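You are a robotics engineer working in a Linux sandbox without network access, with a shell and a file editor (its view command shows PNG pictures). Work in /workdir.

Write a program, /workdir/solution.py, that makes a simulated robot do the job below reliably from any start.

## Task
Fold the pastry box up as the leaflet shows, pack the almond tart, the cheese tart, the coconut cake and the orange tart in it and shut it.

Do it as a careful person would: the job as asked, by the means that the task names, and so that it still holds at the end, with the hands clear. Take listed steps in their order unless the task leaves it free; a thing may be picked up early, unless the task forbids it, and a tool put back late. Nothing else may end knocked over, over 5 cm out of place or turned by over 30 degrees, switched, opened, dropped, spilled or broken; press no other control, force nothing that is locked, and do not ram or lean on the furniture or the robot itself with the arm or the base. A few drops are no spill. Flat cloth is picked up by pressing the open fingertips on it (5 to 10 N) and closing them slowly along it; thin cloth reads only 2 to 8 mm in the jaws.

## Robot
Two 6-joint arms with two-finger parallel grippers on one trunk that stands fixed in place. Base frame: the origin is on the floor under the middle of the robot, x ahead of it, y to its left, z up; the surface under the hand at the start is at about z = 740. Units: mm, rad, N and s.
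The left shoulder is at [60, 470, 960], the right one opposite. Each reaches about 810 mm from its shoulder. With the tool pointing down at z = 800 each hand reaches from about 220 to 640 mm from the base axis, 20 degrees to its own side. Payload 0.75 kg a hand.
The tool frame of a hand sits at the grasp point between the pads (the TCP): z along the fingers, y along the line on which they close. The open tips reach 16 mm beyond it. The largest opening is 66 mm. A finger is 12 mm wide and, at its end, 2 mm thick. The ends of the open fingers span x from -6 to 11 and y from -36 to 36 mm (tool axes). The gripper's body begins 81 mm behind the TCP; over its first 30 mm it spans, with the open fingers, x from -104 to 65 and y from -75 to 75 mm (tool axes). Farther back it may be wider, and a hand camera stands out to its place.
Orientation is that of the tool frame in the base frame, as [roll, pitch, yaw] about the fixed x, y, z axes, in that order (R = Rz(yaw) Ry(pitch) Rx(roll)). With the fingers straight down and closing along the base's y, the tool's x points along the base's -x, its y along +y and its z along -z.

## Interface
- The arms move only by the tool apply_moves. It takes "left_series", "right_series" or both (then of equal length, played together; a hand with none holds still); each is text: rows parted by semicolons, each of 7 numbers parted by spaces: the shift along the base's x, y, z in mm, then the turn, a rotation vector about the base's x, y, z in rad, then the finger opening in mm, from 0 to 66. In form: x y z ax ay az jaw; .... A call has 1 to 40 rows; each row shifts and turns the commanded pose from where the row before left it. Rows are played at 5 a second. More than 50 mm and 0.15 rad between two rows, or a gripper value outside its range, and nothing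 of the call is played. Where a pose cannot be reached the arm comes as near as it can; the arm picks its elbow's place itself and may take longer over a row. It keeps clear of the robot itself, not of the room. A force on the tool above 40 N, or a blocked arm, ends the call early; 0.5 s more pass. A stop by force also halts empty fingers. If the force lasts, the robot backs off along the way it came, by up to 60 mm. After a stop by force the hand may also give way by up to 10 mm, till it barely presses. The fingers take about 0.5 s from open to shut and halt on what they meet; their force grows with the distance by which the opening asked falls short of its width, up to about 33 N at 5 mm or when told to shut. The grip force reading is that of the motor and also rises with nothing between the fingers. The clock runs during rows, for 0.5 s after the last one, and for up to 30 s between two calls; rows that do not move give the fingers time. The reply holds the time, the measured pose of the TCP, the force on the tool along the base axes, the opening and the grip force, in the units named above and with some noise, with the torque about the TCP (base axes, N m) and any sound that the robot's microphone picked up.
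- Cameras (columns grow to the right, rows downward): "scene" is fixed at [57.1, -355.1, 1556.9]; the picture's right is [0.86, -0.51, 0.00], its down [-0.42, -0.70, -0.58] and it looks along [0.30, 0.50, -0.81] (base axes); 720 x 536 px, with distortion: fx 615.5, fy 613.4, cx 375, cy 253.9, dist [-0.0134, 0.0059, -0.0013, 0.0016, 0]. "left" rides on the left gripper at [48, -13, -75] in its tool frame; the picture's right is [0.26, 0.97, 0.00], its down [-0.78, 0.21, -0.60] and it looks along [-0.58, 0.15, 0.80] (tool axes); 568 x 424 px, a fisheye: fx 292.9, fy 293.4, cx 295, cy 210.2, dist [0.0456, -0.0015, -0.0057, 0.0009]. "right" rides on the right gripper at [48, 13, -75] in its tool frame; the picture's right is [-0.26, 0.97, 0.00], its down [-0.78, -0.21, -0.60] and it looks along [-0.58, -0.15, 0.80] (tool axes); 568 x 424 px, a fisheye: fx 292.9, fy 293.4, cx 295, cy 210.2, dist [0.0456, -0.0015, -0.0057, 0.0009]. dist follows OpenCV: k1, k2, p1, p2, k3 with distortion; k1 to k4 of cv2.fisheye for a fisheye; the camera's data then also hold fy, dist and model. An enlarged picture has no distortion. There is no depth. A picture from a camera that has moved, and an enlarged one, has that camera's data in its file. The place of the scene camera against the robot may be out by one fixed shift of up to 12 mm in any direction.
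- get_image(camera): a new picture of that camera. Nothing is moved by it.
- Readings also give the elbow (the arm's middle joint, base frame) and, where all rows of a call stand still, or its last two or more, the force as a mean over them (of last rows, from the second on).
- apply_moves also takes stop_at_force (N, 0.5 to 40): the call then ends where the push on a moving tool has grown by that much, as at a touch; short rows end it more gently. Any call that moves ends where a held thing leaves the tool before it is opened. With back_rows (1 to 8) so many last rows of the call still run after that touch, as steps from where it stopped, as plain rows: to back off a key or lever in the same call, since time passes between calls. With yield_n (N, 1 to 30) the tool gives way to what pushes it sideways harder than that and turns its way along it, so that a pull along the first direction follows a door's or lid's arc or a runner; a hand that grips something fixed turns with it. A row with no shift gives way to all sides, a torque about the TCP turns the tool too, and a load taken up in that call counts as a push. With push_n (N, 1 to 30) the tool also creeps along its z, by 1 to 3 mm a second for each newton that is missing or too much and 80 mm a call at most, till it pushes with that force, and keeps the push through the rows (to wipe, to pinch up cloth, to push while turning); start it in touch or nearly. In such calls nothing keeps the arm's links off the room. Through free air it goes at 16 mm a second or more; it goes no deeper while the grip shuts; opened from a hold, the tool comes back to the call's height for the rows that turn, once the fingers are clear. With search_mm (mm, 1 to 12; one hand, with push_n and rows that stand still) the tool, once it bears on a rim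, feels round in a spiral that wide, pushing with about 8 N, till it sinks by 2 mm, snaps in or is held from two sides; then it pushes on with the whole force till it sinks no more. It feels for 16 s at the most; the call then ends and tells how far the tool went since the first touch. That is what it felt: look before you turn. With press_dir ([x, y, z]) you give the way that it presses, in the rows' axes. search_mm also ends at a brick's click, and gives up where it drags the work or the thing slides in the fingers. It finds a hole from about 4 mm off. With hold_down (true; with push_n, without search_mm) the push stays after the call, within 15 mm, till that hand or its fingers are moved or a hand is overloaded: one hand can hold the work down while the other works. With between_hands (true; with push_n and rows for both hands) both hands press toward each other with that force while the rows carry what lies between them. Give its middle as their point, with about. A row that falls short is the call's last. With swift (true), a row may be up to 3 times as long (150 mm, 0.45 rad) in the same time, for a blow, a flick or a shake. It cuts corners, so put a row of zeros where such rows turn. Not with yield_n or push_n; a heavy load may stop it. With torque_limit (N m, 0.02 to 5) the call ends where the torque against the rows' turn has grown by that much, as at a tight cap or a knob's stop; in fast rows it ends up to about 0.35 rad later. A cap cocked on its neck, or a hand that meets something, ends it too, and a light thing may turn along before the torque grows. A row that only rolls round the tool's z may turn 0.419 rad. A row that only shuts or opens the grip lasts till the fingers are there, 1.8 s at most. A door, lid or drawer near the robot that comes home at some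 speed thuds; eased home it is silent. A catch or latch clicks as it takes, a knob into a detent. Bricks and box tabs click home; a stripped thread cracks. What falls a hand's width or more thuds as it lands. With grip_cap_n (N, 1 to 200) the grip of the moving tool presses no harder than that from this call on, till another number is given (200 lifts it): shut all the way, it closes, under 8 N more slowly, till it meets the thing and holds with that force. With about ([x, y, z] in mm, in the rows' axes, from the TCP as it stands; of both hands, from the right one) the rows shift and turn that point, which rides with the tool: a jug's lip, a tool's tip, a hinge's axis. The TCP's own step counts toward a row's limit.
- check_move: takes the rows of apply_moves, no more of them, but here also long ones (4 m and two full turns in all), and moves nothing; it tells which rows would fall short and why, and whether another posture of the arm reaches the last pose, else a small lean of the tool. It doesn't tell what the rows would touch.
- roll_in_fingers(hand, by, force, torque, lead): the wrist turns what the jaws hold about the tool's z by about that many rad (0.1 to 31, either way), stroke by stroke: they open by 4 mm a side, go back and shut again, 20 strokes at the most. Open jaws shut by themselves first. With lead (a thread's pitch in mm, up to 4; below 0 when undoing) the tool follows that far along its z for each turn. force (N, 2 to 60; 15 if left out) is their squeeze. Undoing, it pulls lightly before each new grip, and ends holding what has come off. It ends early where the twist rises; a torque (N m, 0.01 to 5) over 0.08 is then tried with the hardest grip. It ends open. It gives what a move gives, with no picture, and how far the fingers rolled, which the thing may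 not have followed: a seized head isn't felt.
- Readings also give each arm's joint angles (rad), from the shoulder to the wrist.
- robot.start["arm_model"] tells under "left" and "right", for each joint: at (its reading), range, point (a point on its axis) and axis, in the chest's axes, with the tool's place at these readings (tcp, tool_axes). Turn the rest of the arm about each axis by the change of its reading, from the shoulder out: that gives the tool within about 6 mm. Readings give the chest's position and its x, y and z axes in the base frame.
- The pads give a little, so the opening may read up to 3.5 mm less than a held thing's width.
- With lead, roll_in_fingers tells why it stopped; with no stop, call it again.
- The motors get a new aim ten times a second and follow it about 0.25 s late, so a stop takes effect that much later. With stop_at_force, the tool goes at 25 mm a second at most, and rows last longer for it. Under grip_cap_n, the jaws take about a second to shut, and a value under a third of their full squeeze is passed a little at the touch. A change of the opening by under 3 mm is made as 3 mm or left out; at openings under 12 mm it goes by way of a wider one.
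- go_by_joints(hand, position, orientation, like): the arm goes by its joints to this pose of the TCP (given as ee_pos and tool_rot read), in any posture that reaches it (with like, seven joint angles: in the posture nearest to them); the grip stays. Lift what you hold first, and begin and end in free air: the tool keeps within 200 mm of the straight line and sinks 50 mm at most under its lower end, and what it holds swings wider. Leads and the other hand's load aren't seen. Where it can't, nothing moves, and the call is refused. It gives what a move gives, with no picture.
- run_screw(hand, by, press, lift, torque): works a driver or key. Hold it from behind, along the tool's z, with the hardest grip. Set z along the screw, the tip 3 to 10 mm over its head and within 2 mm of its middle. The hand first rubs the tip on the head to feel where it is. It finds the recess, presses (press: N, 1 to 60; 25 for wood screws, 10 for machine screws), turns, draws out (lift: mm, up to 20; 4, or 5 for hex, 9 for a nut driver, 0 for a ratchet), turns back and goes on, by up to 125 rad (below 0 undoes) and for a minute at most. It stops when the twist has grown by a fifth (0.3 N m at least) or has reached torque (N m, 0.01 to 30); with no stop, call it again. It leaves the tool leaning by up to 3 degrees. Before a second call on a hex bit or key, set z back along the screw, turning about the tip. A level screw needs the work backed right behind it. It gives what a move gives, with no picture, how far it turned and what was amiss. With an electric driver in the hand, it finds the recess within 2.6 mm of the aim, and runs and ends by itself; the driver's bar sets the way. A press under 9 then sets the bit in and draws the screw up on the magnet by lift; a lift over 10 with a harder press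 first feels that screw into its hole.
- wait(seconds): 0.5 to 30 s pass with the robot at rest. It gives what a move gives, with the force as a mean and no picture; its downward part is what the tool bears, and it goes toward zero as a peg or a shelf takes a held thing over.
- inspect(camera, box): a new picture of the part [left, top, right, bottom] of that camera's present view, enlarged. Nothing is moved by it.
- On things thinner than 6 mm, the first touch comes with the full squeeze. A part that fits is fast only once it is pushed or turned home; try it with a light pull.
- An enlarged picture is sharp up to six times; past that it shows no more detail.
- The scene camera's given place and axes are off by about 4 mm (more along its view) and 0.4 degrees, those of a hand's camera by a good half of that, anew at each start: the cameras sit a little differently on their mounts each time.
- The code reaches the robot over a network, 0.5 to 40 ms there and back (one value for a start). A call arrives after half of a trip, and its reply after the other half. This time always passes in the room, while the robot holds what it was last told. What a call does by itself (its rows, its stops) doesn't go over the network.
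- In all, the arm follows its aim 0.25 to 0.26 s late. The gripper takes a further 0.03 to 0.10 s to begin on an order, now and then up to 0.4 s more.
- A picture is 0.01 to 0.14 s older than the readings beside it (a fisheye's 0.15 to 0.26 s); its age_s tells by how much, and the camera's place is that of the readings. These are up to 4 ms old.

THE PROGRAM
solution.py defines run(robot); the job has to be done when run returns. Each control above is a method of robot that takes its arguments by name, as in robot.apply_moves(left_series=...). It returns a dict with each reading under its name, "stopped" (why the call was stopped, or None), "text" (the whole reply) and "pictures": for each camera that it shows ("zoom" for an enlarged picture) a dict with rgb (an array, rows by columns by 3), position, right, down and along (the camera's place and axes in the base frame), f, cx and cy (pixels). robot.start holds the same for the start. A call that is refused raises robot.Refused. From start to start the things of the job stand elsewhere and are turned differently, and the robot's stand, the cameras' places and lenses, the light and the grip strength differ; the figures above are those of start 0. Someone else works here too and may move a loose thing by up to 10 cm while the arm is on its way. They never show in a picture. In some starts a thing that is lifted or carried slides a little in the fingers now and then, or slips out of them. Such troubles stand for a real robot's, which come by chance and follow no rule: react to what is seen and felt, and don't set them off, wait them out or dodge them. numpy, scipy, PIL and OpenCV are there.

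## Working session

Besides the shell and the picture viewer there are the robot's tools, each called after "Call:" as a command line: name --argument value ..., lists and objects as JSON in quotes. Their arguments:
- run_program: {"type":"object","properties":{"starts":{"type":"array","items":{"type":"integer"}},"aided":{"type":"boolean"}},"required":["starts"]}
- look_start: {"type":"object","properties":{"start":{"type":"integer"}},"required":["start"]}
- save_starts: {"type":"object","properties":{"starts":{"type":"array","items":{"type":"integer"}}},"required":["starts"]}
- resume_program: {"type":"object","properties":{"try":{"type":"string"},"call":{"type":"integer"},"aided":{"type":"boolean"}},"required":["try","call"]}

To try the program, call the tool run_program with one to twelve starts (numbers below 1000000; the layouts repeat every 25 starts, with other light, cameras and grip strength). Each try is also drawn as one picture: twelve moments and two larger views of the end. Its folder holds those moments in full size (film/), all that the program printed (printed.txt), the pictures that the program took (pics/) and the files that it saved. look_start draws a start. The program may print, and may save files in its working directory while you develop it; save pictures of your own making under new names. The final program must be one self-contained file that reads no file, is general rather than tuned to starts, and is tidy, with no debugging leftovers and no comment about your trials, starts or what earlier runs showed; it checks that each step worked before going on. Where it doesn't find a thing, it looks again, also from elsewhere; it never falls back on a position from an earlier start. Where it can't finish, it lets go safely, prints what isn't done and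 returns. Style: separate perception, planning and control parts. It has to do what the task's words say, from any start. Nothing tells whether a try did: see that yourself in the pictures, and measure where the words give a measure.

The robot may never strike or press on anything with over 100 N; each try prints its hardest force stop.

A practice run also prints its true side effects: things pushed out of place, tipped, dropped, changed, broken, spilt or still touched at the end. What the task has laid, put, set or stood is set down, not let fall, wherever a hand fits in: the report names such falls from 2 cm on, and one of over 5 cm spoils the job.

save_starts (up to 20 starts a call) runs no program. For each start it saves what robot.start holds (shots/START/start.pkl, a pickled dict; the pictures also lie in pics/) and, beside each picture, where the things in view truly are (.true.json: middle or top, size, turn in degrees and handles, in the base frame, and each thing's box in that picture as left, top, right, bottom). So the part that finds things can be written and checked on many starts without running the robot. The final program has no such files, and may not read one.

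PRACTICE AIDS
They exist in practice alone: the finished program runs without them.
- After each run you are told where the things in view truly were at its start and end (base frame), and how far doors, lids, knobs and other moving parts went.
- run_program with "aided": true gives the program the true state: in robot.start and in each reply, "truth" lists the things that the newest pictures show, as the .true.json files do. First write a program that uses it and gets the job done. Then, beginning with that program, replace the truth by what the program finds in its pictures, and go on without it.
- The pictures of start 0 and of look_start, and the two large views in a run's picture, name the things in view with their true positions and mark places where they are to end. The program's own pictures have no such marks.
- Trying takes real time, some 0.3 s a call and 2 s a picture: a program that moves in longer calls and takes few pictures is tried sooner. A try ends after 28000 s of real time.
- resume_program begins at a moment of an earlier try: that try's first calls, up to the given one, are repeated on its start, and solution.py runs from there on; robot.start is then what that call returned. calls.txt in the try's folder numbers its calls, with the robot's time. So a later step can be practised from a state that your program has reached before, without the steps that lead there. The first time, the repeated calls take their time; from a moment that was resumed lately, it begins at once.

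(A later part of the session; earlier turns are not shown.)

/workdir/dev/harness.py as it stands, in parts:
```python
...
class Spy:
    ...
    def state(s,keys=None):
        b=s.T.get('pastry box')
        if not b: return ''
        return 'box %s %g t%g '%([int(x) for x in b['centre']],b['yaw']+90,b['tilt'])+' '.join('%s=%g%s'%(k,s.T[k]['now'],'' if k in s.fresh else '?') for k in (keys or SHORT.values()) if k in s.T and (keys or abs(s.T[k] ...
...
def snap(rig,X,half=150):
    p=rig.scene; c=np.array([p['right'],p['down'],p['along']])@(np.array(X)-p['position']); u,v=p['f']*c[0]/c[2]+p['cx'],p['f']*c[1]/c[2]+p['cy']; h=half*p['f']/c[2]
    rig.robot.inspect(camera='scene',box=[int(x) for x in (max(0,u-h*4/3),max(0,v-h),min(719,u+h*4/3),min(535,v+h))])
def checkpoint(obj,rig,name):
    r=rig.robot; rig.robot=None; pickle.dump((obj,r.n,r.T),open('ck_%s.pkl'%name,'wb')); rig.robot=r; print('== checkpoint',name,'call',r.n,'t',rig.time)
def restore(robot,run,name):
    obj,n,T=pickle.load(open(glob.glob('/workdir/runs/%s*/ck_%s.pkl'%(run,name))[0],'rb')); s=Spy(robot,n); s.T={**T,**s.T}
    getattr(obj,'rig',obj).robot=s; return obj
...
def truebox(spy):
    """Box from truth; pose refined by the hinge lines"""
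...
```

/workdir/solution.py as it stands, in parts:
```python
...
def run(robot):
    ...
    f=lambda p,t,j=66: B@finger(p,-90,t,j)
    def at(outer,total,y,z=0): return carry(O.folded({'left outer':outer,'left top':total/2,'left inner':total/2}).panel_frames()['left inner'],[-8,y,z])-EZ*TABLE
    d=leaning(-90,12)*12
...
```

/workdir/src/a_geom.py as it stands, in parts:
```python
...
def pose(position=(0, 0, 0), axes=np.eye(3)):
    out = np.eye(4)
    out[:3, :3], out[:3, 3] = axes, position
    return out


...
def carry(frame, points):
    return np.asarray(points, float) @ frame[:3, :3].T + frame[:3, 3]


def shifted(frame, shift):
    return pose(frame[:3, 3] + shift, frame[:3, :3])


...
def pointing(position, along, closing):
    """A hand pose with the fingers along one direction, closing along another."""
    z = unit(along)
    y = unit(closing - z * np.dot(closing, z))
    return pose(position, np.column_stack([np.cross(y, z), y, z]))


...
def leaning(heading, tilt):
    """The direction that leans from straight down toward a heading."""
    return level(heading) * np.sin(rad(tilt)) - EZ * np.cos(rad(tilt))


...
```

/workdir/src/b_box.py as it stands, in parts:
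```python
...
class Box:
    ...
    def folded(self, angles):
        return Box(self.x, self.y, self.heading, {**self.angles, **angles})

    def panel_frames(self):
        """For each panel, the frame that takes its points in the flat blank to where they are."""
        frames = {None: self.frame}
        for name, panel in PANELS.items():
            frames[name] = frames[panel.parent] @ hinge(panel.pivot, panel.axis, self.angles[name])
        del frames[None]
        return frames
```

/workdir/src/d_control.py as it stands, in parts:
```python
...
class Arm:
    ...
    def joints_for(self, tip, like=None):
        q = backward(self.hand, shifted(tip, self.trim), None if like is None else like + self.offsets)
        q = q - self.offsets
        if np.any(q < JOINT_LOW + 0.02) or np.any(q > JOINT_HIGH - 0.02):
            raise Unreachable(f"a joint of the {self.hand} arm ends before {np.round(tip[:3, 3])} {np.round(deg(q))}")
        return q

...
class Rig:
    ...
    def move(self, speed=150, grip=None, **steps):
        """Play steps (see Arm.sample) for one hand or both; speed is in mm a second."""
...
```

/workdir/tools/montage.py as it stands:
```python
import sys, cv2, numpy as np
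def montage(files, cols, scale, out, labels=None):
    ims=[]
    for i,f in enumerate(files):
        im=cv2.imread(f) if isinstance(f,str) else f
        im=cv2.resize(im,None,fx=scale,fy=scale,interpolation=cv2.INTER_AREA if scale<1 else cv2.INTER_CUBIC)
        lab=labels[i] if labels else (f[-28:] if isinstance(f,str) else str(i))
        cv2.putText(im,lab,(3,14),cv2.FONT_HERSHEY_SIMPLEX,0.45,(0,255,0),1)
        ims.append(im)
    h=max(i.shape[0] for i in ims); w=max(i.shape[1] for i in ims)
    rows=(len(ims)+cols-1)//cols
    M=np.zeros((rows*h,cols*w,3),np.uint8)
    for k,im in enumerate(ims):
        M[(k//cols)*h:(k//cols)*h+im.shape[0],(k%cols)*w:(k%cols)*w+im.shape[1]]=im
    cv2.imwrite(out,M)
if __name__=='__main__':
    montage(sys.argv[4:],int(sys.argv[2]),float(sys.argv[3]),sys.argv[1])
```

```bash
cd /workdir; cat src/a_geom.py src/b_box.py src/d_control.py
```

```text
import cv2
import numpy as np
from scipy import ndimage
from scipy.optimize import least_squares
from scipy.spatial.transform import Rotation

# ---------------------------------------------------------------------------
# Geometry
# ---------------------------------------------------------------------------

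EX, EY, EZ = np.eye(3)
rad, deg = np.radians, np.degrees


class Failed(Exception):
    """A step of the job could not be done."""


class Unreachable(Failed):
    """A planned pose lies outside what the arm can do."""


def vec(*values):
    return np.array(values, float)


def unit(v):
    v = np.asarray(v, float)
    return v / np.linalg.norm(v, axis=-1, keepdims=True)


def turn(rotvec):
    return cv2.Rodrigues(np.array(rotvec, float))[0]


def turn_of(matrix):
    return Rotation.from_matrix(matrix).as_rotvec()


def wrap(angle):
    return (angle + np.pi) % (2 * np.pi) - np.pi


def pose(position=(0, 0, 0), axes=np.eye(3)):
    out = np.eye(4)
    out[:3, :3], out[:3, 3] = axes, position
    return out


def inverse(frame):
    return pose(-frame[:3, :3].T @ frame[:3, 3], frame[:3, :3].T)


def carry(frame, points):
    return np.asarray(points, float) @ frame[:3, :3].T + frame[:3, 3]


def shifted(frame, shift):
    return pose(frame[:3, 3] + shift, frame[:3, :3])


def hinge(point, axis, degrees):
    """The motion that turns about the line through point along axis."""
    axes = turn(np.asarray(axis, float) * rad(degrees))
    return pose(point - axes @ point, axes)


def blend(a, b, share):
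    step = turn_of(b[:3, :3] @ a[:3, :3].T)
    return pose(a[:3, 3] + share * (b[:3, 3] - a[:3, 3]), turn(step * share) @ a[:3, :3])


def pointing(position, along, closing):
    """A hand pose with the fingers along one direction, closing along another."""
    z = unit(along)
    y = unit(closing - z * np.dot(closing, z))
    return pose(position, np.column_stack([np.cross(y, z), y, z]))


def level(degrees):
    return vec(np.cos(rad(degrees)), np.sin(rad(degrees)), 0)


def leaning(heading, tilt):
    """The direction that leans from straight down toward a heading."""
    return level(heading) * np.sin(rad(tilt)) - EZ * np.cos(rad(tilt))


# ---------------------------------------------------------------------------
# Arm kinematics. A hand's pose is that of the middle between its fingertips.
# ---------------------------------------------------------------------------

HANDS = ("left", "right")
SHOULDER = {"left": vec(60, 470, 960), "right": vec(60, -470, 960)}
MIRROR = {"left": vec(-1, 1, 1, -1, 1, -1), "right": np.ones(6)}
UPPER_ARM, FOREARM, WRIST_TO_TCP = vec(59.55, 0, 300), 300.0, 199.7
TCP_TO_TIP = pose((2.5, 0, 16))
JOINT_LOW = vec(-3.054, -1.815, 0.035, -3.054, -1.832, -3.054)
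JOINT_HIGH = vec(3.054, 1.221, 3.106, 3.054, 2.199, 3.054)
JOINT_STIFFNESS = vec(43, 265, 227, 10.4, 42, 10.4) * 1e3
JAW_MAX = 66.0


def arm_frames(hand, joints):
    """Elbow, wrist and hand pose at these joint angles."""
    q = joints * MIRROR[hand]
    upper = turn(EZ * q[0]) @ turn(EY * q[1])
    fore = upper @ turn(EY * q[2])
    tool = fore @ turn(EZ * q[3]) @ turn(EY * q[4]) @ turn(EZ * q[5])
    elbow = SHOULDER[hand] + upper @ UPPER_ARM
    wrist = elbow + fore[:, 2] * FOREARM
    return elbow, wrist, pose(wrist + tool[:, 2] * WRIST_TO_TCP, tool) @ TCP_TO_TIP


def forward(hand, joints):
    return arm_frames(hand, joints)[2]


def backward(hand, tip, like=None):
    """Joint angles for a hand pose: nearest to `like`, else with the wrist bent down."""
    tcp = tip @ inverse(TCP_TO_TIP)
    wrist = tcp[:3, 3] - tcp[:3, 2] * WRIST_TO_TCP - SHOULDER[hand]
    span, upper = np.linalg.norm(wrist), np.linalg.norm(UPPER_ARM)
    if span > upper + FOREARM - 2:
        raise Unreachable(f"the {hand} arm is too short for {np.round(tip[:3, 3])}")
    crank = np.arctan2(UPPER_ARM[0], UPPER_ARM[2])
    waist = np.arctan2(wrist[1], wrist[0])
    shoulder = (np.arctan2(np.hypot(*wrist[:2]), wrist[2]) - crank
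                - np.arccos((upper ** 2 + span ** 2 - FOREARM ** 2) / (2 * upper * span)))
    elbow = crank + np.arccos((span ** 2 - upper ** 2 - FOREARM ** 2) / (2 * upper * FOREARM))
    rest = (turn(EZ * waist) @ turn(EY * (shoulder + elbow))).T @ tcp[:3, :3]
    roll, bend = np.arctan2(rest[1, 2], rest[0, 2]), np.arccos(np.clip(rest[2, 2], -1, 1))
    spin = np.arctan2(rest[2, 1], -rest[2, 0])
    options = [vec(waist, shoulder, elbow, roll, bend, spin) * MIRROR[hand],
               vec(waist, shoulder, elbow, wrap(roll + np.pi), -bend, wrap(spin + np.pi)) * MIRROR[hand]]
    if like is None:
        return options[0]
    options = [like + wrap(q - like) for q in options]
    return min(options, key=lambda q: np.abs(q - like).sum())


def joint_give(hand, joints, force):
    """How far the command must lie beyond these joint angles for the fingertips to push with a force."""
    tip = forward(hand, joints)[:3, 3]
    levers = np.array([forward(hand, joints + step)[:3, 3] - tip for step in 1e-5 * np.eye(6)]) / 1e-5
    return levers @ force / JOINT_STIFFNESS


def joint_lag(hand, joints, direction):
    """How far the soft joints rest from their command after moving in these directions."""
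    elbow, wrist, tip = arm_frames(hand, joints)
    middle = (0.75 * elbow + 0.9 * wrist + 0.35 * tip[:3, 3]) / 2 - SHOULDER[hand]
    load = 2 * 9.81e-3 * np.hypot(*middle[:2])
    return rad(vec(0, 0.165 * load, 0.33, 0.04, 0.06, -0.06)
               - direction * vec(0.1, 0.115 * load, 0.45, 0.25, 0.23, 0.2))
# ---------------------------------------------------------------------------
# The box: rigid panels joined by creases. Its frame lies on the table under the
# middle of the floor, with x toward the lid and y to the left.
# ---------------------------------------------------------------------------

TABLE, CARD = 740.0, 2.8
WALL_X, LID_X, TUCK_X, FRONT_EDGE, TUCK_EDGE = 66.4, 127.6, 256.6, -127.2, 310.5
EAR_Y, OUTER_Y, TOP_Y, INNER_Y, WING_Y = 90.0, 93.2, 154.3, 161.0, 82.0
EAR_EDGE, SIDE_EDGE, WING_EDGE = 152.3, 219.8, 134.0
SIGN = {"left": 1, "right": -1}


class Panel:
    """A panel's outline in the flat blank, and the crease that joins it to its parent."""

    def __init__(self, parent, pivot, axis, outline):
        self.parent, self.axis = parent, axis
        self.pivot = vec(*pivot, CARD / 2)
        flat = np.array(outline, float)
        x, y = flat.T
        self.outline = flat if np.sum(x * np.roll(y, -1) - y * np.roll(x, -1)) > 0 else flat[::-1]


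def make_panels():
    def both(half):
        return half + [(x, -y) for x, y in half[::-1] if y]

    panels = {
        "floor": Panel(None, (0, 0), EZ, both([(WALL_X, OUTER_Y), (-WALL_X, OUTER_Y)])),
        "front": Panel("floor", (-WALL_X, 0), EY, both(
            [(-WALL_X, EAR_Y), (FRONT_EDGE, EAR_Y), (FRONT_EDGE, 10.5), (-120, 7.5), (-116.7, 0)])),
        "back": Panel("floor", (WALL_X, 0), -EY, both([(LID_X, EAR_Y), (WALL_X, EAR_Y)])),
        "lid": Panel("back", (LID_X, 0), -EY, both([(TUCK_X, WING_Y), (LID_X, WING_Y)])),
        "tuck": Panel("lid", (TUCK_X, 0), -EY, both(
            [(TUCK_EDGE, 58), (308, 67.5), (301, 75), (291, 77.6), (TUCK_X, 77.6)])),
    }
    ear = np.array([(70, EAR_Y), (125.7, EAR_Y), (123.4, 127.4), (110, EAR_EDGE), (73.7, EAR_EDGE), (70, 149)])
    wing = np.array([(130.5, WING_Y), (250, WING_Y), (232.5, WING_EDGE), (186, WING_EDGE),
                     (157, 115), (143, 104), (134.5, 92.5)])
    for side, s in SIGN.items():
        for wall, end in (("front", -1), ("back", 1)):
            panels[f"{side} {wall} ear"] = Panel(wall, (0, s * EAR_Y), s * EX, ear * (end, s))
        panels[f"{side} wing"] = Panel("lid", (0, s * WING_Y), s * EX, wing * (1, s))
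        parent = "floor"
        for part, y0, x0, y1, x1 in (("outer", OUTER_Y, 68.2, TOP_Y, 68.2), ("top", TOP_Y, 64, INNER_Y, 64),
                                     ("inner", INNER_Y, 64, SIDE_EDGE, 61.2)):
            outline = [(-x0, s * y0), (x0, s * y0), (x1, s * y1), (-x1, s * y1)]
            panels[f"{side} {part}"] = Panel(parent, (0, s * y0), s * EX, outline)
            parent = f"{side} {part}"
    return panels


PANELS = make_panels()


class Box:
    """Where the box stands and how far each crease is folded, in degrees."""

    def __init__(self, x, y, heading, angles=None):
        self.x, self.y, self.heading = x, y, heading
        self.angles = {**dict.fromkeys(PANELS, 0.0), **(angles or {})}

    @property
    def frame(self):
        return pose((self.x, self.y, TABLE), turn(EZ * rad(self.heading)))

    def folded(self, angles):
        return Box(self.x, self.y, self.heading, {**self.angles, **angles})

    def panel_frames(self):
        """For each panel, the frame that takes its points in the flat blank to where they are."""
        frames = {None: self.frame}
        for name, panel in PANELS.items():
            frames[name] = frames[panel.parent] @ hinge(panel.pivot, panel.axis, self.angles[name])
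        del frames[None]
        return frames
# ---------------------------------------------------------------------------
# Control: the two arms
# ---------------------------------------------------------------------------

class Arm:
    """One arm: its calibration, its last command and its last readings."""

    def __init__(self, hand):
        self.hand = hand
        self.offsets = np.zeros(6)      # true joint angles less the motors' readings
        self.mount = np.zeros(6)        # error of the camera's place on the hand
        self.direction = np.zeros(6)    # the way each joint moved last
        self.trim = np.zeros(3)         # shift of the command that cancels the remaining lag
        self.goal = self.command = self.read = self.force = None
        self.jaw = self.opening = JAW_MAX

    def take(self, reply):
        name = self.hand + "_"
        tcp = pose(reply[name + "ee_pos"], Rotation.from_euler("xyz", reply[name + "tool_rot"]).as_matrix())
        self.read = np.delete(reply[name + "joint angles"], 2)
        self.read_tip = tcp @ TCP_TO_TIP
        self.force, self.opening = np.array(reply[name + "contact_force"]), reply[name + "opening"]

    @property
    def tip(self):
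        """Where the hand truly is."""
        rounding = self.read_tip[:3, 3] - forward(self.hand, self.read)[:3, 3]
        return shifted(forward(self.hand, self.read + self.offsets), rounding)

    @property
    def aim(self):
        """Where the hand was last sent."""
        return shifted(forward(self.hand, self.goal + self.offsets), -self.trim)

    def joints_for(self, tip, like=None):
        q = backward(self.hand, shifted(tip, self.trim), None if like is None else like + self.offsets)
        q = q - self.offsets
        if np.any(q < JOINT_LOW + 0.02) or np.any(q > JOINT_HIGH - 0.02):
            raise Unreachable(f"a joint of the {self.hand} arm ends before {np.round(tip[:3, 3])} {np.round(deg(q))}")
        return q

    def bearing(self, tip, force):
        """The joint angles that make the hand push with a force on something that it meets at a pose."""
        q = self.joints_for(tip, self.goal)
        return q + joint_give(self.hand, q, np.asarray(force, float))

    def sample(self, steps, speed):
        """Joint angles and openings, five a second, for a list of steps.

        A step is a pose (reached in a straight line), joint angles (reached by the joints),
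        an opening, or a pair of one of the first two and an opening.
        """
        q, jaw, out = self.goal, self.jaw, []
        here = self.aim
        reach, swing = speed / 5, min(0.12, speed / 600)
        for step in steps:
            if np.isscalar(step):
                out += [(q, float(step))] * (1 + int(abs(step - jaw) / 25))
                jaw = float(step)
                continue
            target, new_jaw = step if isinstance(step, tuple) else (step, jaw)
            if target.ndim == 1:
                levers = vec(750, 750, 520, 220, 220, 40) / reach
                count = 1 + int(max(np.linalg.norm((target - q) * levers), np.abs(target - q).sum() / swing / 1.1))
                path = [q + (target - q) * (k + 1) / count for k in range(count)]
                here = shifted(forward(self.hand, target + self.offsets), -self.trim)
            else:
                count = 1 + int(max(np.linalg.norm(target[:3, 3] - here[:3, 3]) / reach,
                                    np.linalg.norm(turn_of(target[:3, :3] @ here[:3, :3].T)) / swing))
                path = [q]
                for k in range(count):
                    last, new = path[-1], self.joints_for(blend(here, target, (k + 1) / count), path[-1])
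                    parts = 1 + int(np.abs(new - last).max() / 0.2)
                    path += [last + (new - last) * (i + 1) / parts for i in range(parts)]
                path, here = path[1:], target
            out += [(p, jaw + (new_jaw - jaw) * (k + 1) / len(path)) for k, p in enumerate(path)]
            q, jaw = path[-1], new_jaw
        return out

    def rows(self, samples):
        """The rows that lead through these samples, with the joints' lag made up for."""
        out = []
        for q, jaw in samples:
            self.direction = np.clip(self.direction + (q - self.goal) / rad(0.08), -1, 1)
            command = forward(self.hand, q - joint_lag(self.hand, q, self.direction)) @ inverse(TCP_TO_TIP)
            shift = command[:3, 3] - self.command[:3, 3]
            spin = turn_of(command[:3, :3] @ self.command[:3, :3].T)
            share = 1 / max(1, np.linalg.norm(shift) / 49.5, np.linalg.norm(spin) / 0.148)
            out.append(" ".join(f"{v:.5f}" for v in (*shift * share, *spin * share, np.clip(jaw, 0, JAW_MAX))))
            self.goal, self.command, self.jaw = q, blend(self.command, command, share), jaw
        return ";".join(out)


class Rig:
    """The robot's calls in terms of true hand poses."""

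    def __init__(self, robot):
        self.robot = robot
        self.arms = {hand: Arm(hand) for hand in HANDS}
        self.heard = []
        self.take(robot.start)

    def take(self, reply):
        for arm in self.arms.values():
            arm.take(reply)
        self.time = reply["time"]
        return reply

    def reset(self, hand, joints):
        """Go by the joints to a pose given outright, so that the command is known exactly."""
        arm = self.arms[hand]
        tcp = forward(hand, joints) @ inverse(TCP_TO_TIP)
        self.take(self.robot.go_by_joints(
            hand=hand, position=tcp[:3, 3].tolist(), like=np.insert(joints, 2, 0).tolist(),
            orientation=Rotation.from_matrix(tcp[:3, :3]).as_euler("xyz").tolist()))
        arm.goal, arm.command, arm.trim = joints, tcp, np.zeros(3)

    def move(self, speed=150, grip=None, **steps):
        """Play steps (see Arm.sample) for one hand or both; speed is in mm a second."""
        samples = {hand: self.arms[hand].sample(way, speed) for hand, way in steps.items()}
        count = max(map(len, samples.values()))
        options = {} if grip is None else {"grip_cap_n": grip}
        for way in samples.values():
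            way += way[-1:] * (count - len(way))
        for first in range(0, count, 40):
            series = {hand + "_series": self.arms[hand].rows(way[first:first + 40])
                      for hand, way in samples.items()}
            reply = self.take(self.robot.apply_moves(**series, **options))
            if reply["stopped"] or "out of reach" in reply["text"]:
                raise Failed(f"a move ended early: {reply['stopped']}")

    def settle(self, hand, within=0.8, tries=4, axes=(1, 1, 1)):
        """Trim the command until the free hand is where it was sent."""
        arm = self.arms[hand]
        target = arm.aim
        for _ in range(tries):
            miss = (target[:3, 3] - arm.tip[:3, 3]) * axes
            if np.linalg.norm(miss) < within:
                break
            arm.trim = np.clip(arm.trim + 0.7 * miss, -6, 6)
            self.move(**{hand: [target]})
```

```bash
cd /workdir; cat dev/harness.py dev/ops.py dev/clear.py; cat tools/last.sh
```

```text
"""dev harness: loads src/*.py into one namespace, wraps robot for logging, truth and checkpoints"""
import glob,pickle,os,sys,time,copy
for _f in sorted(glob.glob((os.environ.get('SRC') or '/workdir/src')+'/*.py')): exec(compile(open(_f).read(),_f,'exec'),globals())
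np.set_printoptions(precision=1,suppress=True,linewidth=200)
SHORT={'front wall':'F','back wall':'B','lid':'lid','tuck flap':'tuck','left front ear':'LF','right front ear':'RF','left back ear':'LB','right back ear':'RB','left outer wall':'Lo','left wall top':'Lt','left inner wall':'Li','right outer wall':'Ro','right wall top':'Rt','right inner wall':'Ri','left lid wing':'Lw','right lid wing':'Rw'}
class Spy:
    def __init__(s,robot,n=0):
        s.r=robot; s.start=robot.start; s.Refused=robot.Refused; s.n=n; s.T={}; s.fresh=set(); s.note(robot.start)
    def note(s,r):
        if 'truth' in r:
            s.fresh=set()
            for t in r['truth']: k=t['name'].replace('pastry box ',''); k=SHORT.get(k,k); s.T[k]=t; s.fresh.add(k)
    def __getattr__(s,name):
        if name.startswith('__'): raise AttributeError(name)
        def f(**kw):
            r=getattr(s.r,name)(**kw); s.n+=1; s.note(r); s.last=r
            if name in('apply_moves','go_by_joints','wait'):
                extra=[l for l in r['text'].split('\n') if not l.startswith(('time','left_','right_','chest','left joints','right joints'))]
                if r['stopped'] or extra: print('  call',s.n,'NOTE',r['stopped'],extra)
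            return r
        return f
    def box(s):
        b=s.T['pastry box']; return pose([*b['centre'][:2],740],turn(EZ*rad(b['yaw']+90)))
    def state(s,keys=None):
        b=s.T.get('pastry box')
        if not b: return ''
        return 'box %s %g t%g '%([int(x) for x in b['centre']],b['yaw']+90,b['tilt'])+' '.join('%s=%g%s'%(k,s.T[k]['now'],'' if k in s.fresh else '?') for k in (keys or SHORT.values()) if k in s.T and (keys or abs(s.T[k]['now'])>1.4))
def show(rig,hand=None,tag='',keys=None,B=None):
    s='%d %s '%(rig.robot.n,tag)
    if hand:
        a=rig.arms[hand]; B=np.eye(4) if B is None else B; R=B[:3,:3].T
        s+='%s %s err %s F %s jaw %.1f | '%(hand[0],carry(inverse(B),a.tip[:3,3]),R@(a.tip[:3,3]-a.aim[:3,3]),(R@a.force).round(),a.opening)
    print(s+rig.robot.state(keys))
def snap(rig,X,half=150):
    p=rig.scene; c=np.array([p['right'],p['down'],p['along']])@(np.array(X)-p['position']); u,v=p['f']*c[0]/c[2]+p['cx'],p['f']*c[1]/c[2]+p['cy']; h=half*p['f']/c[2]
    rig.robot.inspect(camera='scene',box=[int(x) for x in (max(0,u-h*4/3),max(0,v-h),min(719,u+h*4/3),min(535,v+h))])
def checkpoint(obj,rig,name):
    r=rig.robot; rig.robot=None; pickle.dump((obj,r.n,r.T),open('ck_%s.pkl'%name,'wb')); rig.robot=r; print('== checkpoint',name,'call',r.n,'t',rig.time)
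def restore(robot,run,name):
    obj,n,T=pickle.load(open(glob.glob('/workdir/runs/%s*/ck_%s.pkl'%(run,name))[0],'rb')); s=Spy(robot,n); s.T={**T,**s.T}
    getattr(obj,'rig',obj).robot=s; return obj
def guarded(f):
    def run(robot):
        import traceback
        try: f(robot)
        except Exception: traceback.print_exc(file=sys.stdout)
        print(' '*3000)
    return run
LONG={'F':'front','B':'back','lid':'lid','tuck':'tuck','LF':'left front ear','RF':'right front ear','LB':'left back ear','RB':'right back ear','Lo':'left outer','Lt':'left top','Li':'left inner','Ro':'right outer','Rt':'right top','Ri':'right inner','Lw':'left wing','Rw':'right wing'}
def truebox(spy):
    """Box from truth; pose refined by the hinge lines"""
    T=spy.T; b=T['pastry box']; ang={LONG[k]:T[k]['now'] for k in LONG if k in T}; x0=vec(*b['centre'][:2],b['yaw']+90)
    def f(x):
        fr=Box(*x,ang).panel_frames(); r=[(x-x0)*[1,1,1]*(1 if 'pastry box' in spy.fresh else .01)]
        for k in LONG:
            if k in spy.fresh:
                p=PANELS[LONG[k]]; d=carry(inverse(fr[p.parent]),T[k]['pivot'])-p.pivot; r.append(d if k in('F','B','lid','tuck') or k[1] in 'oti' else d-p.axis*(d@p.axis))
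        return np.concatenate(r)
    return Box(*least_squares(f,x0,loss='cauchy').x,ang)
OFFS={3:([-0.53,0.11,0.01,1.07,0.64,-5.33],[1.48,1.15,-1.44,-4.2,0.43,3.17])}
def devrig(robot,start=3):
    rig=Rig(Spy(robot)); rig.scene={k:v for k,v in robot.start['pictures']['scene'].items() if k!='rgb'}
    for h,o in zip(HANDS,OFFS[start]): rig.arms[h].offsets=rad(o)
    return rig
_move=Rig.move
def _logged(self,*a,**k):
    try: return _move(self,*a,**k)
    finally:
        r=getattr(self.robot,'last',None)
        if r and 'left_ft_torque' in r and not r['stopped'] and '/runs/' in os.getcwd():
            with open('moves.pkl','ab') as f: pickle.dump((self.robot.n,{h:(a.goal,a.command,a.read,a.read_tip,a.force,np.array(r[h+'_ft_torque']),a.direction) for h,a in self.arms.items()}),f)
Rig.move=_logged
from harness import *
def finger(p,head,tilt,jaw=66,flip=1):
    """hand pose whose trailing finger's tip is at p (box frame)"""
    return pointing(p,leaning(head,tilt),-flip*level(head))@pose([0,-flip*jaw/2,0])
def rep(rig,tag,hand='left',B=None):
    a=rig.arms[hand]; B=truebox(rig.robot).frame if B is None else B
    print(rig.robot.n,tag,carry(inverse(B),a.tip[:3,3]),'e',B[:3,:3].T@(a.tip[:3,3]-a.aim[:3,3]),'j%.1f'%a.opening,rig.robot.state())
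def hold(rig,hand,B,p,tilt,force=15,jaw=66,spin=0,head=None,go=True):
    a=rig.arms[hand]; w=carry(B,[*p,CARD]); d=w-SHOULDER[hand]; h=deg(np.arctan2(d[1],d[0])) if head is None else head
    H=pointing(w,leaning(h,tilt),level(h+90+spin))
    if go: rig.move(**{hand:[(a.joints_for(shifted(H,[0,0,100])),jaw)]},speed=200)
    rig.move(**{hand:[(shifted(H,[0,0,12]),jaw)]}); rig.move(**{hand:[H,a.bearing(H,[0,0,-force])]},speed=40); return H
def unhold(rig,hand,H,up=100):
    a=rig.arms[hand]; rig.move(**{hand:[a.joints_for(H,a.goal)]},speed=60); rig.move(**{hand:[shifted(H,[0,0,up])]})
def prise(rig,hand,name,p,head,to,f=4,fhead=None,flip=1):
    a=rig.arms[hand]; B=truebox(rig.robot).frame; F=B[:3,:3]@level(fhead or head)*f; P=PANELS[name]; p=vec(*p,0); b=-level(head)
    sp=lambda q: B@finger(q,head,12,66,flip); mv=lambda w,**k: rig.move(**{hand:w},**k)
    mv([(a.joints_for(sp(p+b*10+EZ*70)),66),sp(p+b*8+EZ*15)],speed=200)
    mv([sp(p+b*6-EZ*2)],speed=40)
    mv([a.bearing(sp(p),F-EZ*3)],speed=40)
    mv([a.bearing(sp(carry(hinge(P.pivot,P.axis,t),p)),F) for t in np.linspace(0,to,4)[1:]],speed=200); rep(rig,'prise',hand)
    mv([sp(p+b*20+EZ*55)])
def eargrip(wall,beta,r,y,flip=1):
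    e=1 if wall=='back' else -1
    return pointing([e*(WALL_X+r),y,CARD/2],-vec(e*np.sin(rad(beta)),np.cos(rad(beta)),0),EZ*e*flip)
HOME={'left':rad([0,10,85,0,80,0]),'right':rad([25,0,85,0,85,0])}
def earpush(s=1):
    """(ear angle, hand pose in box frame) for pushing a back ear"""
    out=[]
    for t,r,head,tilt in ((-12,48,-92,42),(20,48,-90,42),(50,48,-85,40),(90,46,-50,32),(120,45,-20,28),(146,45,-5,28)):
        p=vec(WALL_X-r*np.sin(rad(t)),s*(EAR_Y+r*np.cos(rad(t))),16)
        out.append((t+5,pointing(p,leaning(s*head,tilt),level(s*head-90))))
    return out
def topgrip(s=1,flip=1): return pointing([-(WALL_X+37),s*124,CARD/2],EX,EZ*flip)
"""offline clearance checks"""
from harness import *
def block(lo,hi,step=12):
    g=np.stack(np.meshgrid(*[np.linspace(a,b,max(2,int(abs(b-a)/step)+1)) for a,b in zip(lo,hi)],indexing='ij'),-1)
    m=np.ones(g.shape[:3],bool); m[1:-1,1:-1,1:-1]=False; return g[m]
def parts(hand,jaw):
    s=-13 if hand=='left' else 13
    P={'rail':block((-20,-75,-97),(20,75,-72)),'d405':block((-104,-21,-130),(-45,21,-81)),'cube':block((36,s-12,-88),(61,s+12,-62)),'body':block((-35,-35,-220),(35,35,-97))}
    for k,sg in(('fa',1),('fb',-1)):
        P[k]=np.array([[2.5+u*(5+.36*d),sg*(jaw/2+v*(1.5+.31*d)),16-d] for d in range(0,67,6) for u in(-1,-.5,0,.5,1) for v in(0,1)])
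    return {k:v-[2.5,0,16] for k,v in P.items()}
def poly_dist(outline,p):
    a=outline; b=np.roll(a,-1,0); d=b-a; t=np.clip(((p[:,None,:2]-a)*d).sum(-1)/(d*d).sum(-1),0,1)
    e=np.linalg.norm(p[:,None,:2]-a-t[...,None]*d,axis=-1).min(1)
    ins=np.array([cv2.pointPolygonTest(a.astype(np.float32),(float(x),float(y)),False)>0 for x,y in p[:,:2]])
    return np.hypot(np.where(ins,0,e),np.maximum(abs(p[:,2]-CARD/2)-CARD/2,0))
def clearance(hand,tip,jaw,box=None,skip=(),limit=12,stand=190):
    out=[]; fr=box.panel_frames() if box else {}
    for k,p in parts(hand,jaw).items():
        w=carry(tip,p)
        if k[0]!='f': out.append((w[:,2].min()-TABLE,k+'/table'))
        out.append((np.maximum(w[:,0]-stand,w[:,2]-835).min(),k+'/stand'))
        for n,f in fr.items():
            if k[0]=='f' and n in skip: continue
            out.append((poly_dist(PANELS[n].outline,carry(inverse(f),w)).min(),k+'/'+n))
    return ' '.join('%s %.0f'%(n,d) for d,n in sorted(out) if d<limit)
def check(hand,items,skip=(),limit=12):
    q=None
    for tag,tip,jaw,box in items:
        try: q=backward(hand,tip,q); s=str(deg(q).round().astype(int))+(' LIMIT' if np.any(q<JOINT_LOW+.1) or np.any(q>JOINT_HIGH-.05) else '')
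        except Unreachable: s='unreachable'
        print(tag,s,clearance(hand,tip,jaw,box,skip,limit))
#!/bin/bash
# usage: last.sh [glob] [cols] [scale]  -> prints log of the newest run, montage to /tmp/m1.png
R=${RUN:-$(ls -d /workdir/runs/* | tail -1)}; echo $R; cut -c1-230 $R/printed.txt | grep -v '^ *$'
F=$(ls $R/pics/*${1:-zoom}*.png 2>/dev/null | grep -v /000_); [ -n "$F" ] && python3 /workdir/tools/montage.py /tmp/m1.png ${2:-3} ${3:-0.6} $F; true
```

```bash
cd /workdir; sed -i "s/\[-8,y,z\])$/[-8,y,z])-EZ*TABLE/" solution.py; grep -n "def at" solution.py
```

```text
8:    def at(outer,total,y,z=0): return carry(O.folded({'left outer':outer,'left top':total/2,'left inner':total/2}).panel_frames()['left inner'],[-8,y,z])-EZ*TABLE
```

Call:
resume_program --try "023_start3" --call 79 --aided true

```text
start 3: the program ran to its end; ended at 238 s after 22 calls; force stops 0; side effects: pastry box right side is still touched; pastry box left inner is still touched; picture: runs/026_start3/film.png
truly, at the start (base frame, mm): pastry box middle [356.0, 138.0, 741.0], turned -75.0 degrees; almond tart middle [341.0, -297.0, 755.0], turned 82.0 degrees; pastry box inside top [360.0, 139.0, 743.0], turned -75.0 degrees; cheese tart middle [430.0, -310.0, 755.0], turned 122.0 degrees; coconut cake middle [355.0, -198.0, 755.0], turned 162.0 degrees; orange tart middle [444.0, -211.0, 755.0], turned -158.0 degrees; small baking tray middle [392.0, -254.0, 745.0], turned -8.0 degrees; red staff t-shirt middle [438.0, -487.0, 784.0], its own corners (two of the hem, then the upper outer ends) [[429.0, -393.0, 744.0], [457.0, -497.0, 742.0], [308.0, -406.0, 752.0], [497.0, -417.0, 741.0]], the middle of its top edge [405.0, -598.0, 745.0], 12% lying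 open; pastry box right front ear middle [293.0, -3.0, 741.0], turned to -0.0 degrees (shut 90.0, open 0.0); pastry box front wall middle [262.0, 113.0, 741.0], turned to 0.0 degrees (shut 90.0, open 0.0); pastry box right outer wall middle [387.0, 18.0, 741.0], turned to 0.0 degrees (shut 90.0, open 0.0); pastry box right wall top middle [396.0, -15.0, 741.0], turned to 0.0 degrees (shut 90.0, open 0.0); pastry box right inner wall middle [404.0, -47.0, 741.0], turned to 0.0 degrees (shut 90.0, open 0.0); pastry box right back ear middle [479.0, 46.0, 741.0], turned to 0.0 degrees (shut 90.0, open 0.0); pastry box left front ear middle [233.0, 229.0, 741.0], turned to -0.0 degrees (shut 90.0, open 0.0); pastry box back wall middle [450.0, 162.0, 741.0], turned to -0.0 degrees (shut 90.0, open 0.0)
truly, at the end (base frame, mm): pastry box middle [377.0, 274.0, 742.0], turned -103.0 degrees; almond tart middle [341.0, -297.0, 755.0], turned 82.0 degrees; pastry box inside top [381.0, 273.0, 743.0], turned -103.0 degrees; cheese tart middle [430.0, -310.0, 755.0], turned 122.0 degrees; coconut cake middle [355.0, -198.0, 755.0], turned 162.0 degrees; orange tart middle [444.0, -211.0, 755.0], turned -158.0 degrees; pastry box right outer wall middle [349.0, 153.0, 741.0], turned to 0.2 degrees (shut 90.0, open 0.0); pastry box left inner wall middle [412.0, 422.0, 818.0], turned to 7.3 degrees (shut 90.0, open 0.0); pastry box right wall top middle [341.0, 120.0, 741.0], turned to 0.3 degrees (shut 90.0, open 0.0); pastry box left wall top middle [409.0, 409.0, 788.0], turned to 13.4 degrees (shut 90.0, open 0.0); pastry box right inner wall middle [333.0, 88.0, 742.0], turned to 0.2 degrees (shut 90.0, open 0.0); pastry box right front ear middle [279.0, 174.0, 770.0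], turned to -1.4 degrees (shut 90.0, open 0.0); pastry box left outer wall middle [404.0, 386.0, 764.0], turned to 44.3 degrees (shut 90.0, open 0.0); pastry box left front ear middle [356.0, 371.0, 777.0], turned to 88.6 degrees (shut 90.0, open 0.0); pastry box left back ear middle [443.0, 349.0, 779.0], turned to 92.4 degrees (shut 90.0, open 0.0); pastry box right back ear middle [425.0, 139.0, 769.0], turned to -3.7 degrees (shut 90.0, open 0.0)
truly, parts that move: pastry box right front ear turns from 90 (shut) to 0 (open) degrees: -0 at the start, -1.8 to -0 on the way, -1.4 at the end; pastry box front wall turns from 90 (shut) to 0 (open) degrees: 0 at the start, 0 to 0 on the way, 0 at the end; pastry box right outer wall turns from 90 (shut) to 0 (open) degrees: 0 at the start, 0 to 1.9 on the way, 0.2 at the end; pastry box right wall top turns from 90 (shut) to 0 (open) degrees: 0 at the start, 0 to 0.3 on the way, 0.3 at the end; pastry box right inner wall turns from 90 (shut) to 0 (open) degrees: 0 at the start, 0 to 0.2 on the way, 0.2 at the end; pastry box right back ear turns from 90 (shut) to 0 (open) degrees: 0 at the start, -3.7 to 0 on the way, -3.7 at the end; pastry box left front ear turns from 90 (shut) to 0 (open) degrees: -0 at the start, -0 to 99.7 on the way, 88.6 at the end; pastry box back wall turns from 90 (shut) to 0 (open) degrees: -0 at the start, -0 to -0 on the way, -0 at the end
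```

```bash
cd /workdir; tools/last.sh
```

```text
/workdir/runs/026_start3
81 13 [ -6.9 183.   11.7] e [-0.2 12.5  2.4] j64.8 box [377, 274, 741] -13 t0 F=83.3? B=74.7? LF=88.6 RF=-1.8 LB=92.4 RB=-3.7 Lt=8.8 Li=6.4
82 30 [ -7.3 175.5  29.8] e [-0.   9.9  3.7] j64.3 box [377, 274, 741] -13 t0 F=83.3? B=74.7? LF=88.6 RF=-1.8 LB=92.4 RB=-3.7 Lt=18.5 Li=14.4
83 50 [ -9.3 162.   45.4] e [-0.8  6.4  2.9] j64.0 box [377, 274, 742] -13 t0 F=83.3? B=74.7? LF=88.6 RF=-1.7 LB=92.4 RB=-3.7 Lo=9.6 Lt=21.8 Li=16.6
84 65 [-10.8 151.8  53.3] e [-1.6  5.9  2. ] j64.0 box [377, 274, 742] -13 t0 F=83.3? B=74.7? LF=88.6 RF=-1.7 LB=92.4 RB=-3.7 Lo=13.9 Lt=25 Li=19
85 78 [-11.6 140.4  57.2] e [-2.2  4.2  1.1] j64.0 box [377, 274, 742] -13 t0 F=83.3? B=74.7? LF=88.6 RF=-1.7 LB=92.4 RB=-3.7 Lo=16.2 Lt=31.1 Li=20
86 100 [ -8.3 127.5  60.7] e [-0.5  6.8  1.6] j64.3 box [377, 274, 741] -13 t0 F=83.3? B=74.7? LF=88.6 RF=-1.6 LB=92.4 RB=-3.7 Lo=25.4 Lt=31.6 Li=19.1
87 120 [ -7.2 113.3  56.5] e [0.6 8.9 1.4] j64.3 box [377, 274, 741] -13 t0 F=83.3? B=74.7? LF=88.5 RF=-1.6 LB=92.4 RB=-3.7 Lo=40.2 Lt=25 Li=12.9
88 140 [-8.3 96.9 46.4] e [-0.2  6.2  0.4] j64.2 box [377, 274, 741] -13 t0 F=83.3? B=74.7? LF=88.5 RF=-1.5 LB=92.4 RB=-3.7 Lo=53.7 Lt=13.7 Li=7.2
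89 160 [-8.1 88.7 35.4] e [-0.1  7.8  2.5] j64.3 box [377, 274, 741] -13 t0 F=83.3? B=74.7? LF=88.5 RF=-1.5 LB=92.4 RB=-3.7 Lo=57.5 Lt=14.7 Li=7.2
92 free [ -7.5 147.2  56.2] e [0.6 1.3 1.7] j63.6 box [377, 274, 742] -13 t0 F=83.3? B=74.7? LF=88.5 RF=-1.5 LB=92.4 RB=-3.7 Lo=30.7 Lt=13.7 Li=7.4
== checkpoint a call 92 t 230.2
94 0 [ -7.7 117.8  26.4] e [-0.6  1.6  2.7] j63.6 box [377, 274, 742] -13 t0 F=83.3? B=74.7? LF=94.9 RF=-1.5 LB=92.4 RB=-3.7 Lo=33.6 Lt=13.5 Li=7.4
95 20 [-11.2 111.7  45.8] e [-3.6  0.8  0.6] j63.6 box [377, 274, 745] -13 t2 F=83.3? B=74.7? LF=99.7 LB=92.4 RB=-3.7 Lo=37.5 Lt=13.6 Li=7.4 Ro=1.9
96 40 [-10.5 100.8  63.5] e [-1.7  1.   0.8] j63.8 box [377, 274, 745] -13 t2 F=83.3? B=74.7? LF=88.7 LB=92.4 RB=-3.7 Lo=51.1 Lt=13.9 Li=7.4 Ro=1.9
97 60 [-10.7  88.1  73.8] e [-1.2  3.7 -0.2] j63.9 box [377, 274, 745] -13 t2 F=83.3? B=74.7? LF=88.7 LB=92.4 RB=-3.7 Lo=65.4 Lt=13.4 Li=7.3 Ro=1.9
98 80 [-10.3  70.6  77.8] e [-0.4  3.9  0.1] j63.9 box [377, 274, 745] -13 t2 F=83.3? B=74.7? LF=88.7 LB=92.4 RB=-3.7 Lo=82 Lt=13.4 Li=7.3 Ro=1.9
100 free [ -8.7 118.9  73.9] e [-0.7  0.3  0.6] j63.6 box [377, 274, 742] -13 t0 F=83.3? B=74.7? LF=88.6 LB=92.4 RB=-3.7 Lo=44.3 Lt=13.4 Li=7.3
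== checkpoint b call 101 t 237.8
```

View /tmp/m1.png

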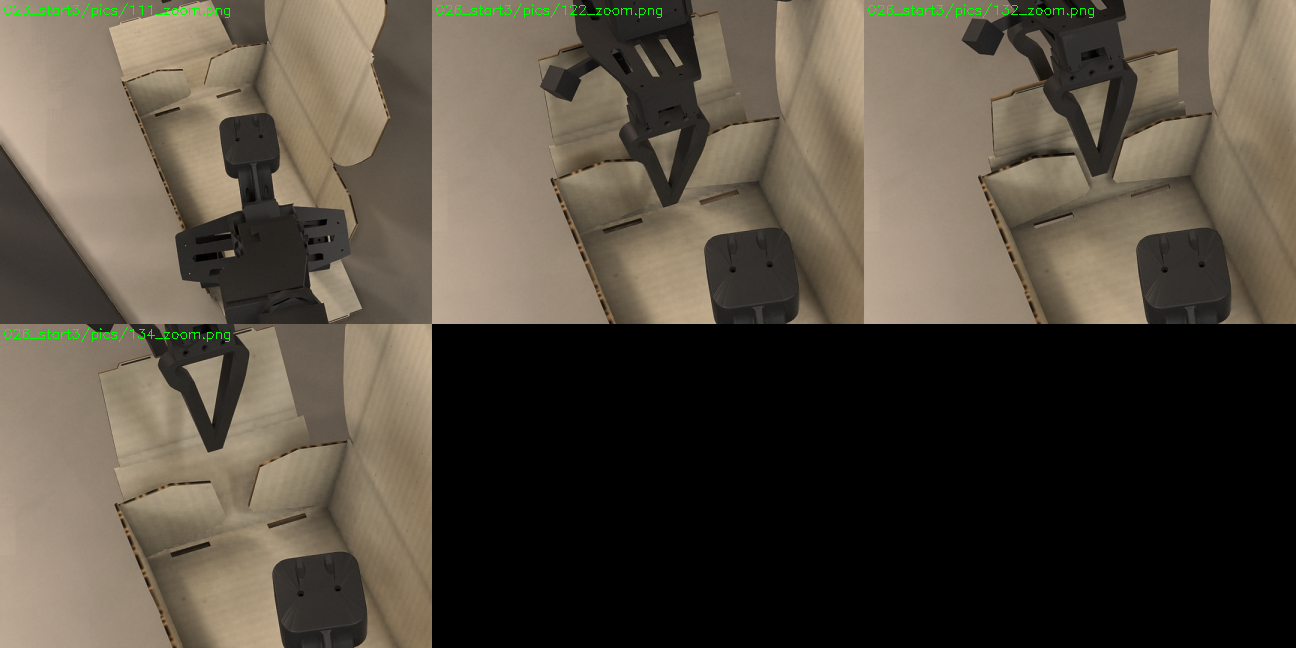

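```bash
cd /workdir
cat > solution.py <<'E'
import sys; sys.path.insert(0,'/workdir/dev')
from ops import *
@guarded
def run(robot):
    rig=restore(robot,'026','b'); L,R=rig.arms['left'],rig.arms['right']
    b=truebox(rig.robot); B=b.frame; O=Box(0,0,0); X=-6
    def pts(o,t,h,y=197):
        fr=O.folded({'left outer':o,'left top':t/2,'left inner':t/2}).panel_frames()
        return carry(fr['left outer'],[X,OUTER_Y+h,0])-EZ*TABLE, carry(fr['left inner'],[X,y,0])-EZ*TABLE
    def lead(p,tilt,jaw): return B@pointing(p,leaning(-90,tilt),EY)@pose([0,jaw/2,0]),jaw
    def both(a,p): return lead(p,deg(np.arctan2(p[2]-a[2],a[1]-p[1])),np.linalg.norm(a-p))
    rig.move(left=[shifted(L.aim,B[:3,:3]@vec(0,35,75))])
    p=pts(44,21,36)[1]
    rig.move(left=[lead(p+[0,50,45],50,50),lead(p+[0,22,0],50,50)])
    dq=np.zeros(6)
    def go(step,tag,n=2):
        H,j=step; q=L.joints_for(H,L.goal)
        for i in range(n):
            rig.move(left=[(q+dq,j)],speed=80,grip=200); dq[:]+=0.7*(q-L.read)
            print(rig.robot.n,tag,'miss',B[:3,:3].T@(L.tip[:3,3]-H[:3,3]),'dq',deg(dq),'j%.1f/%.1f'%(L.opening,j),'F',L.force.round(),rig.robot.state(['F','B','LF','LB','Lo','Lt','Li']))
    go(lead(pts(52,33,36)[1],50,50),'s0',1)
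    go(lead(pts(60,45,36)[1],50,50),'s1',1)
    go(lead(pts(65,60,36)[1],50,52),'s1b',1)
    go(lead(pts(70,75,36)[1],50,54),'s2',1)
    snap(rig,carry(B,[0,100,40]),110)
    go(both(*pts(74,92,36)),'s2b',1)
    go(both(*pts(78,105,36)),'s3',1)
    go(both(*pts(80,120,34)),'s3b',1)
    snap(rig,carry(B,[0,100,40]),110)
    go(both(*pts(82,135,32)),'s4',1)
    go(both(*pts(84,148,30)),'s4b',1)
    snap(rig,carry(B,[0,100,40]),110)
    checkpoint(rig,rig,'a')
    go(both(*pts(86,160,28)),'s5',1)
    go(both(*pts(88,170,26)),'s5b',1)
    go(both(*pts(90,180,25)),'s6',2)
    snap(rig,carry(B,[0,100,40]),110)
    checkpoint(rig,rig,'b')
E
```

```text
(no output)
```

Call:
resume_program --try "026_start3" --call 101 --aided true

```text
start 3: the program ran to its end; ended at 253 s after 12 calls; force stops 1, the hardest at 48 N; side effects: pastry box right side is still touched; pastry box left inner is still touched; picture: runs/027_start3/film.png
truly, at the start (base frame, mm): pastry box middle [356.0, 138.0, 741.0], turned -75.0 degrees; almond tart middle [341.0, -297.0, 755.0], turned 82.0 degrees; pastry box inside top [360.0, 139.0, 743.0], turned -75.0 degrees; cheese tart middle [430.0, -310.0, 755.0], turned 122.0 degrees; coconut cake middle [355.0, -198.0, 755.0], turned 162.0 degrees; orange tart middle [444.0, -211.0, 755.0], turned -158.0 degrees; small baking tray middle [392.0, -254.0, 745.0], turned -8.0 degrees; red staff t-shirt middle [438.0, -487.0, 784.0], its own corners (two of the hem, then the upper outer ends) [[429.0, -393.0, 744.0], [457.0, -497.0, 742.0], [308.0, -406.0, 752.0], [497.0, -417.0, 741.0]], the middle of its top edge [405.0, -598.0, 745.0], 12% lying open; pastry box right front ear middle [293.0, -3.0, 741.0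], turned to -0.0 degrees (shut 90.0, open 0.0); pastry box front wall middle [262.0, 113.0, 741.0], turned to 0.0 degrees (shut 90.0, open 0.0); pastry box right outer wall middle [387.0, 18.0, 741.0], turned to 0.0 degrees (shut 90.0, open 0.0); pastry box right wall top middle [396.0, -15.0, 741.0], turned to 0.0 degrees (shut 90.0, open 0.0); pastry box right inner wall middle [404.0, -47.0, 741.0], turned to 0.0 degrees (shut 90.0, open 0.0); pastry box right back ear middle [479.0, 46.0, 741.0], turned to 0.0 degrees (shut 90.0, open 0.0); pastry box left front ear middle [233.0, 229.0, 741.0], turned to -0.0 degrees (shut 90.0, open 0.0); pastry box back wall middle [450.0, 162.0, 741.0], turned to -0.0 degrees (shut 90.0, open 0.0)
truly, at the end (base frame, mm): pastry box middle [377.0, 273.0, 741.0], turned -103.0 degrees; almond tart middle [341.0, -297.0, 755.0], turned 82.0 degrees; pastry box inside top [381.0, 272.0, 743.0], turned -103.0 degrees; cheese tart middle [430.0, -310.0, 755.0], turned 122.0 degrees; coconut cake middle [355.0, -198.0, 755.0], turned 162.0 degrees; orange tart middle [444.0, -211.0, 755.0], turned -158.0 degrees; pastry box left wall top middle [399.0, 365.0, 806.0], turned to 25.2 degrees (shut 90.0, open 0.0); pastry box right outer wall middle [349.0, 153.0, 742.0], turned to -0.0 degrees (shut 90.0, open 0.0); pastry box left inner wall middle [392.0, 335.0, 801.0], turned to 81.3 degrees (shut 90.0, open 0.0); pastry box right wall top middle [341.0, 120.0, 742.0], turned to 0.3 degrees (shut 90.0, open 0.0); pastry box left outer wall middle [399.0, 365.0, 772.0], turned to 88.0 degrees (shut 90.0, open 0.0); pastry box left back ear middle [443.0, 351.0, 778.0], turned to 88.9 degrees (shut 90.0, open 0.0); pastry box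 left front ear middle [357.0, 371.0, 776.0], turned to 89.7 degrees (shut 90.0, open 0.0); pastry box right inner wall middle [333.0, 87.0, 742.0], turned to 0.2 degrees (shut 90.0, open 0.0); pastry box right front ear middle [279.0, 174.0, 770.0], turned to -1.4 degrees (shut 90.0, open 0.0); pastry box right back ear middle [424.0, 139.0, 769.0], turned to -3.7 degrees (shut 90.0, open 0.0)
truly, parts that move: pastry box right front ear turns from 90 (shut) to 0 (open) degrees: -0 at the start, -1.8 to -0 on the way, -1.4 at the end; pastry box front wall turns from 90 (shut) to 0 (open) degrees: 0 at the start, 0 to 79.3 on the way, 79.3 at the end; pastry box right outer wall turns from 90 (shut) to 0 (open) degrees: 0 at the start, 0 to 1.9 on the way, -0 at the end; pastry box right wall top turns from 90 (shut) to 0 (open) degrees: 0 at the start, 0 to 0.3 on the way, 0.3 at the end; pastry box right inner wall turns from 90 (shut) to 0 (open) degrees: 0 at the start, 0 to 0.2 on the way, 0.2 at the end; pastry box right back ear turns from 90 (shut) to 0 (open) degrees: 0 at the start, -3.7 to 0 on the way, -3.7 at the end; pastry box left front ear turns from 90 (shut) to 0 (open) degrees: -0 at the start, -0 to 112.8 on the way, 89.7 at the end; pastry box back wall turns from 90 (shut) to 0 (open) degrees: -0 at the start, -0 to -0 on the way, -0 at the end
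```

```bash
cd /workdir; tools/last.sh '1[4-9]?_zoom' 2 0.8
```

```text
/workdir/runs/027_start3
104 s0 miss [0.6 4.1 0.5] dq [ 0.3  0.   0.3  0.3 -0.1 -0.3] j49.6/50.0 F [11.  5. -7.] box [377, 274, 742] -13 t0 F=79.3? B=74.7? LF=88.6 LB=92.4 Lo=55.3 Lt=14.2 Li=7.5
105 s1 miss [-0.6 -1.3  0.7] dq [ 0.1  0.3  0.1  0.3  0.  -0.6] j49.5/50.0 F [10.  4. -7.] box [377, 274, 742] -13 t0 F=79.3? B=74.7? LF=88.6 LB=92.4 Lo=70 Lt=15.3 Li=7.9
106 s1b miss [-1.2  1.2  0.3] dq [ 0.2  0.5 -0.1  0.4  0.1 -0.4] j52.4/52.0 F [10.  4. -6.] box [377, 274, 742] -13 t0 F=79.3? B=74.7? LF=88.6 LB=92.4 Lo=79.3 Lt=16.1 Li=8.2
107 s2 miss [-1.1 -0.3 -0.1] dq [ 0.3  0.4 -0.2  0.2 -0.   0. ] j52.6/54.0 F [2. 3. 6.] box [377, 274, 741] -13 t0 F=79.3? B=74.7? LF=90.7 LB=92.4 Lo=90.3 Lt=17.7 Li=9
109 s2b miss [ 0.2 -0.6  1.5] dq [ 0.3  0.7 -0.5  0.   0.1  0.2] j53.2/51.8 F [1. 3. 9.] box [377, 274, 741] -13 t0 F=79.3? B=74.7? LF=107.2 LB=100.3 Lo=93.2 Lt=35.6 Li=17.3
110 s3 miss [0.5 1.4 3.9] dq [ 0.5  1.1 -0.5  0.1 -0.1  0.5] j46.9/46.9 F [6. 4. 4.] box [377, 274, 741] -13 t0 F=79.3? B=74.7? LF=112.8 LB=102.3 Lo=93.8 Lt=38.7 Li=40
111 s3b miss [1.6 4.7 9.1] dq [ 1.2  2.  -0.4  0.1 -1.   1.3] j43.6/41.4 F [-4. 10. 24.] box [377, 273, 741] -13 t0 F=79.3? B=74.7? LF=107 LB=99.4 Lo=93.1 Lt=29.9 Li=67
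  call 113 NOTE stopped in row 5 (left hand): the force on the tool passed its limit at 48 N (the readings are from after the stop); the commanded pose is now the measured one ['stops so far: 1, the hardest at 48 N', 'stopped in r
Traceback (most recent call last):
  File "/workdir/dev/harness.py", line 45, in run
    try: f(robot)
         ~^^^^^^^
  File "solution.py", line 30, in run
    go(both(*pts(82,135,32)),'s4',1)
    ~~^^^^^^^^^^^^^^^^^^^^^^^^^^^^^^
  File "solution.py", line 19, in go
    rig.move(left=[(q+dq,j)],speed=80,grip=200); dq[:]+=0.7*(q-L.read)
    ~~~~~~~~^^^^^^^^^^^^^^^^^^^^^^^^^^^^^^^^^^^
  File "/workdir/dev/harness.py", line 67, in _logged
    try: return _move(self,*a,**k)
                ~~~~~^^^^^^^^^^^^^
  File "/workdir/src/d_control.py", line 130, in move
    raise Failed(f"a move ended early: {reply['stopped']}")
harness.Failed: a move ended early: stopped in row 5 (left hand): the force on the tool passed its limit at 48 N (the readings are from after the stop); the commanded pose is now the measured one
```

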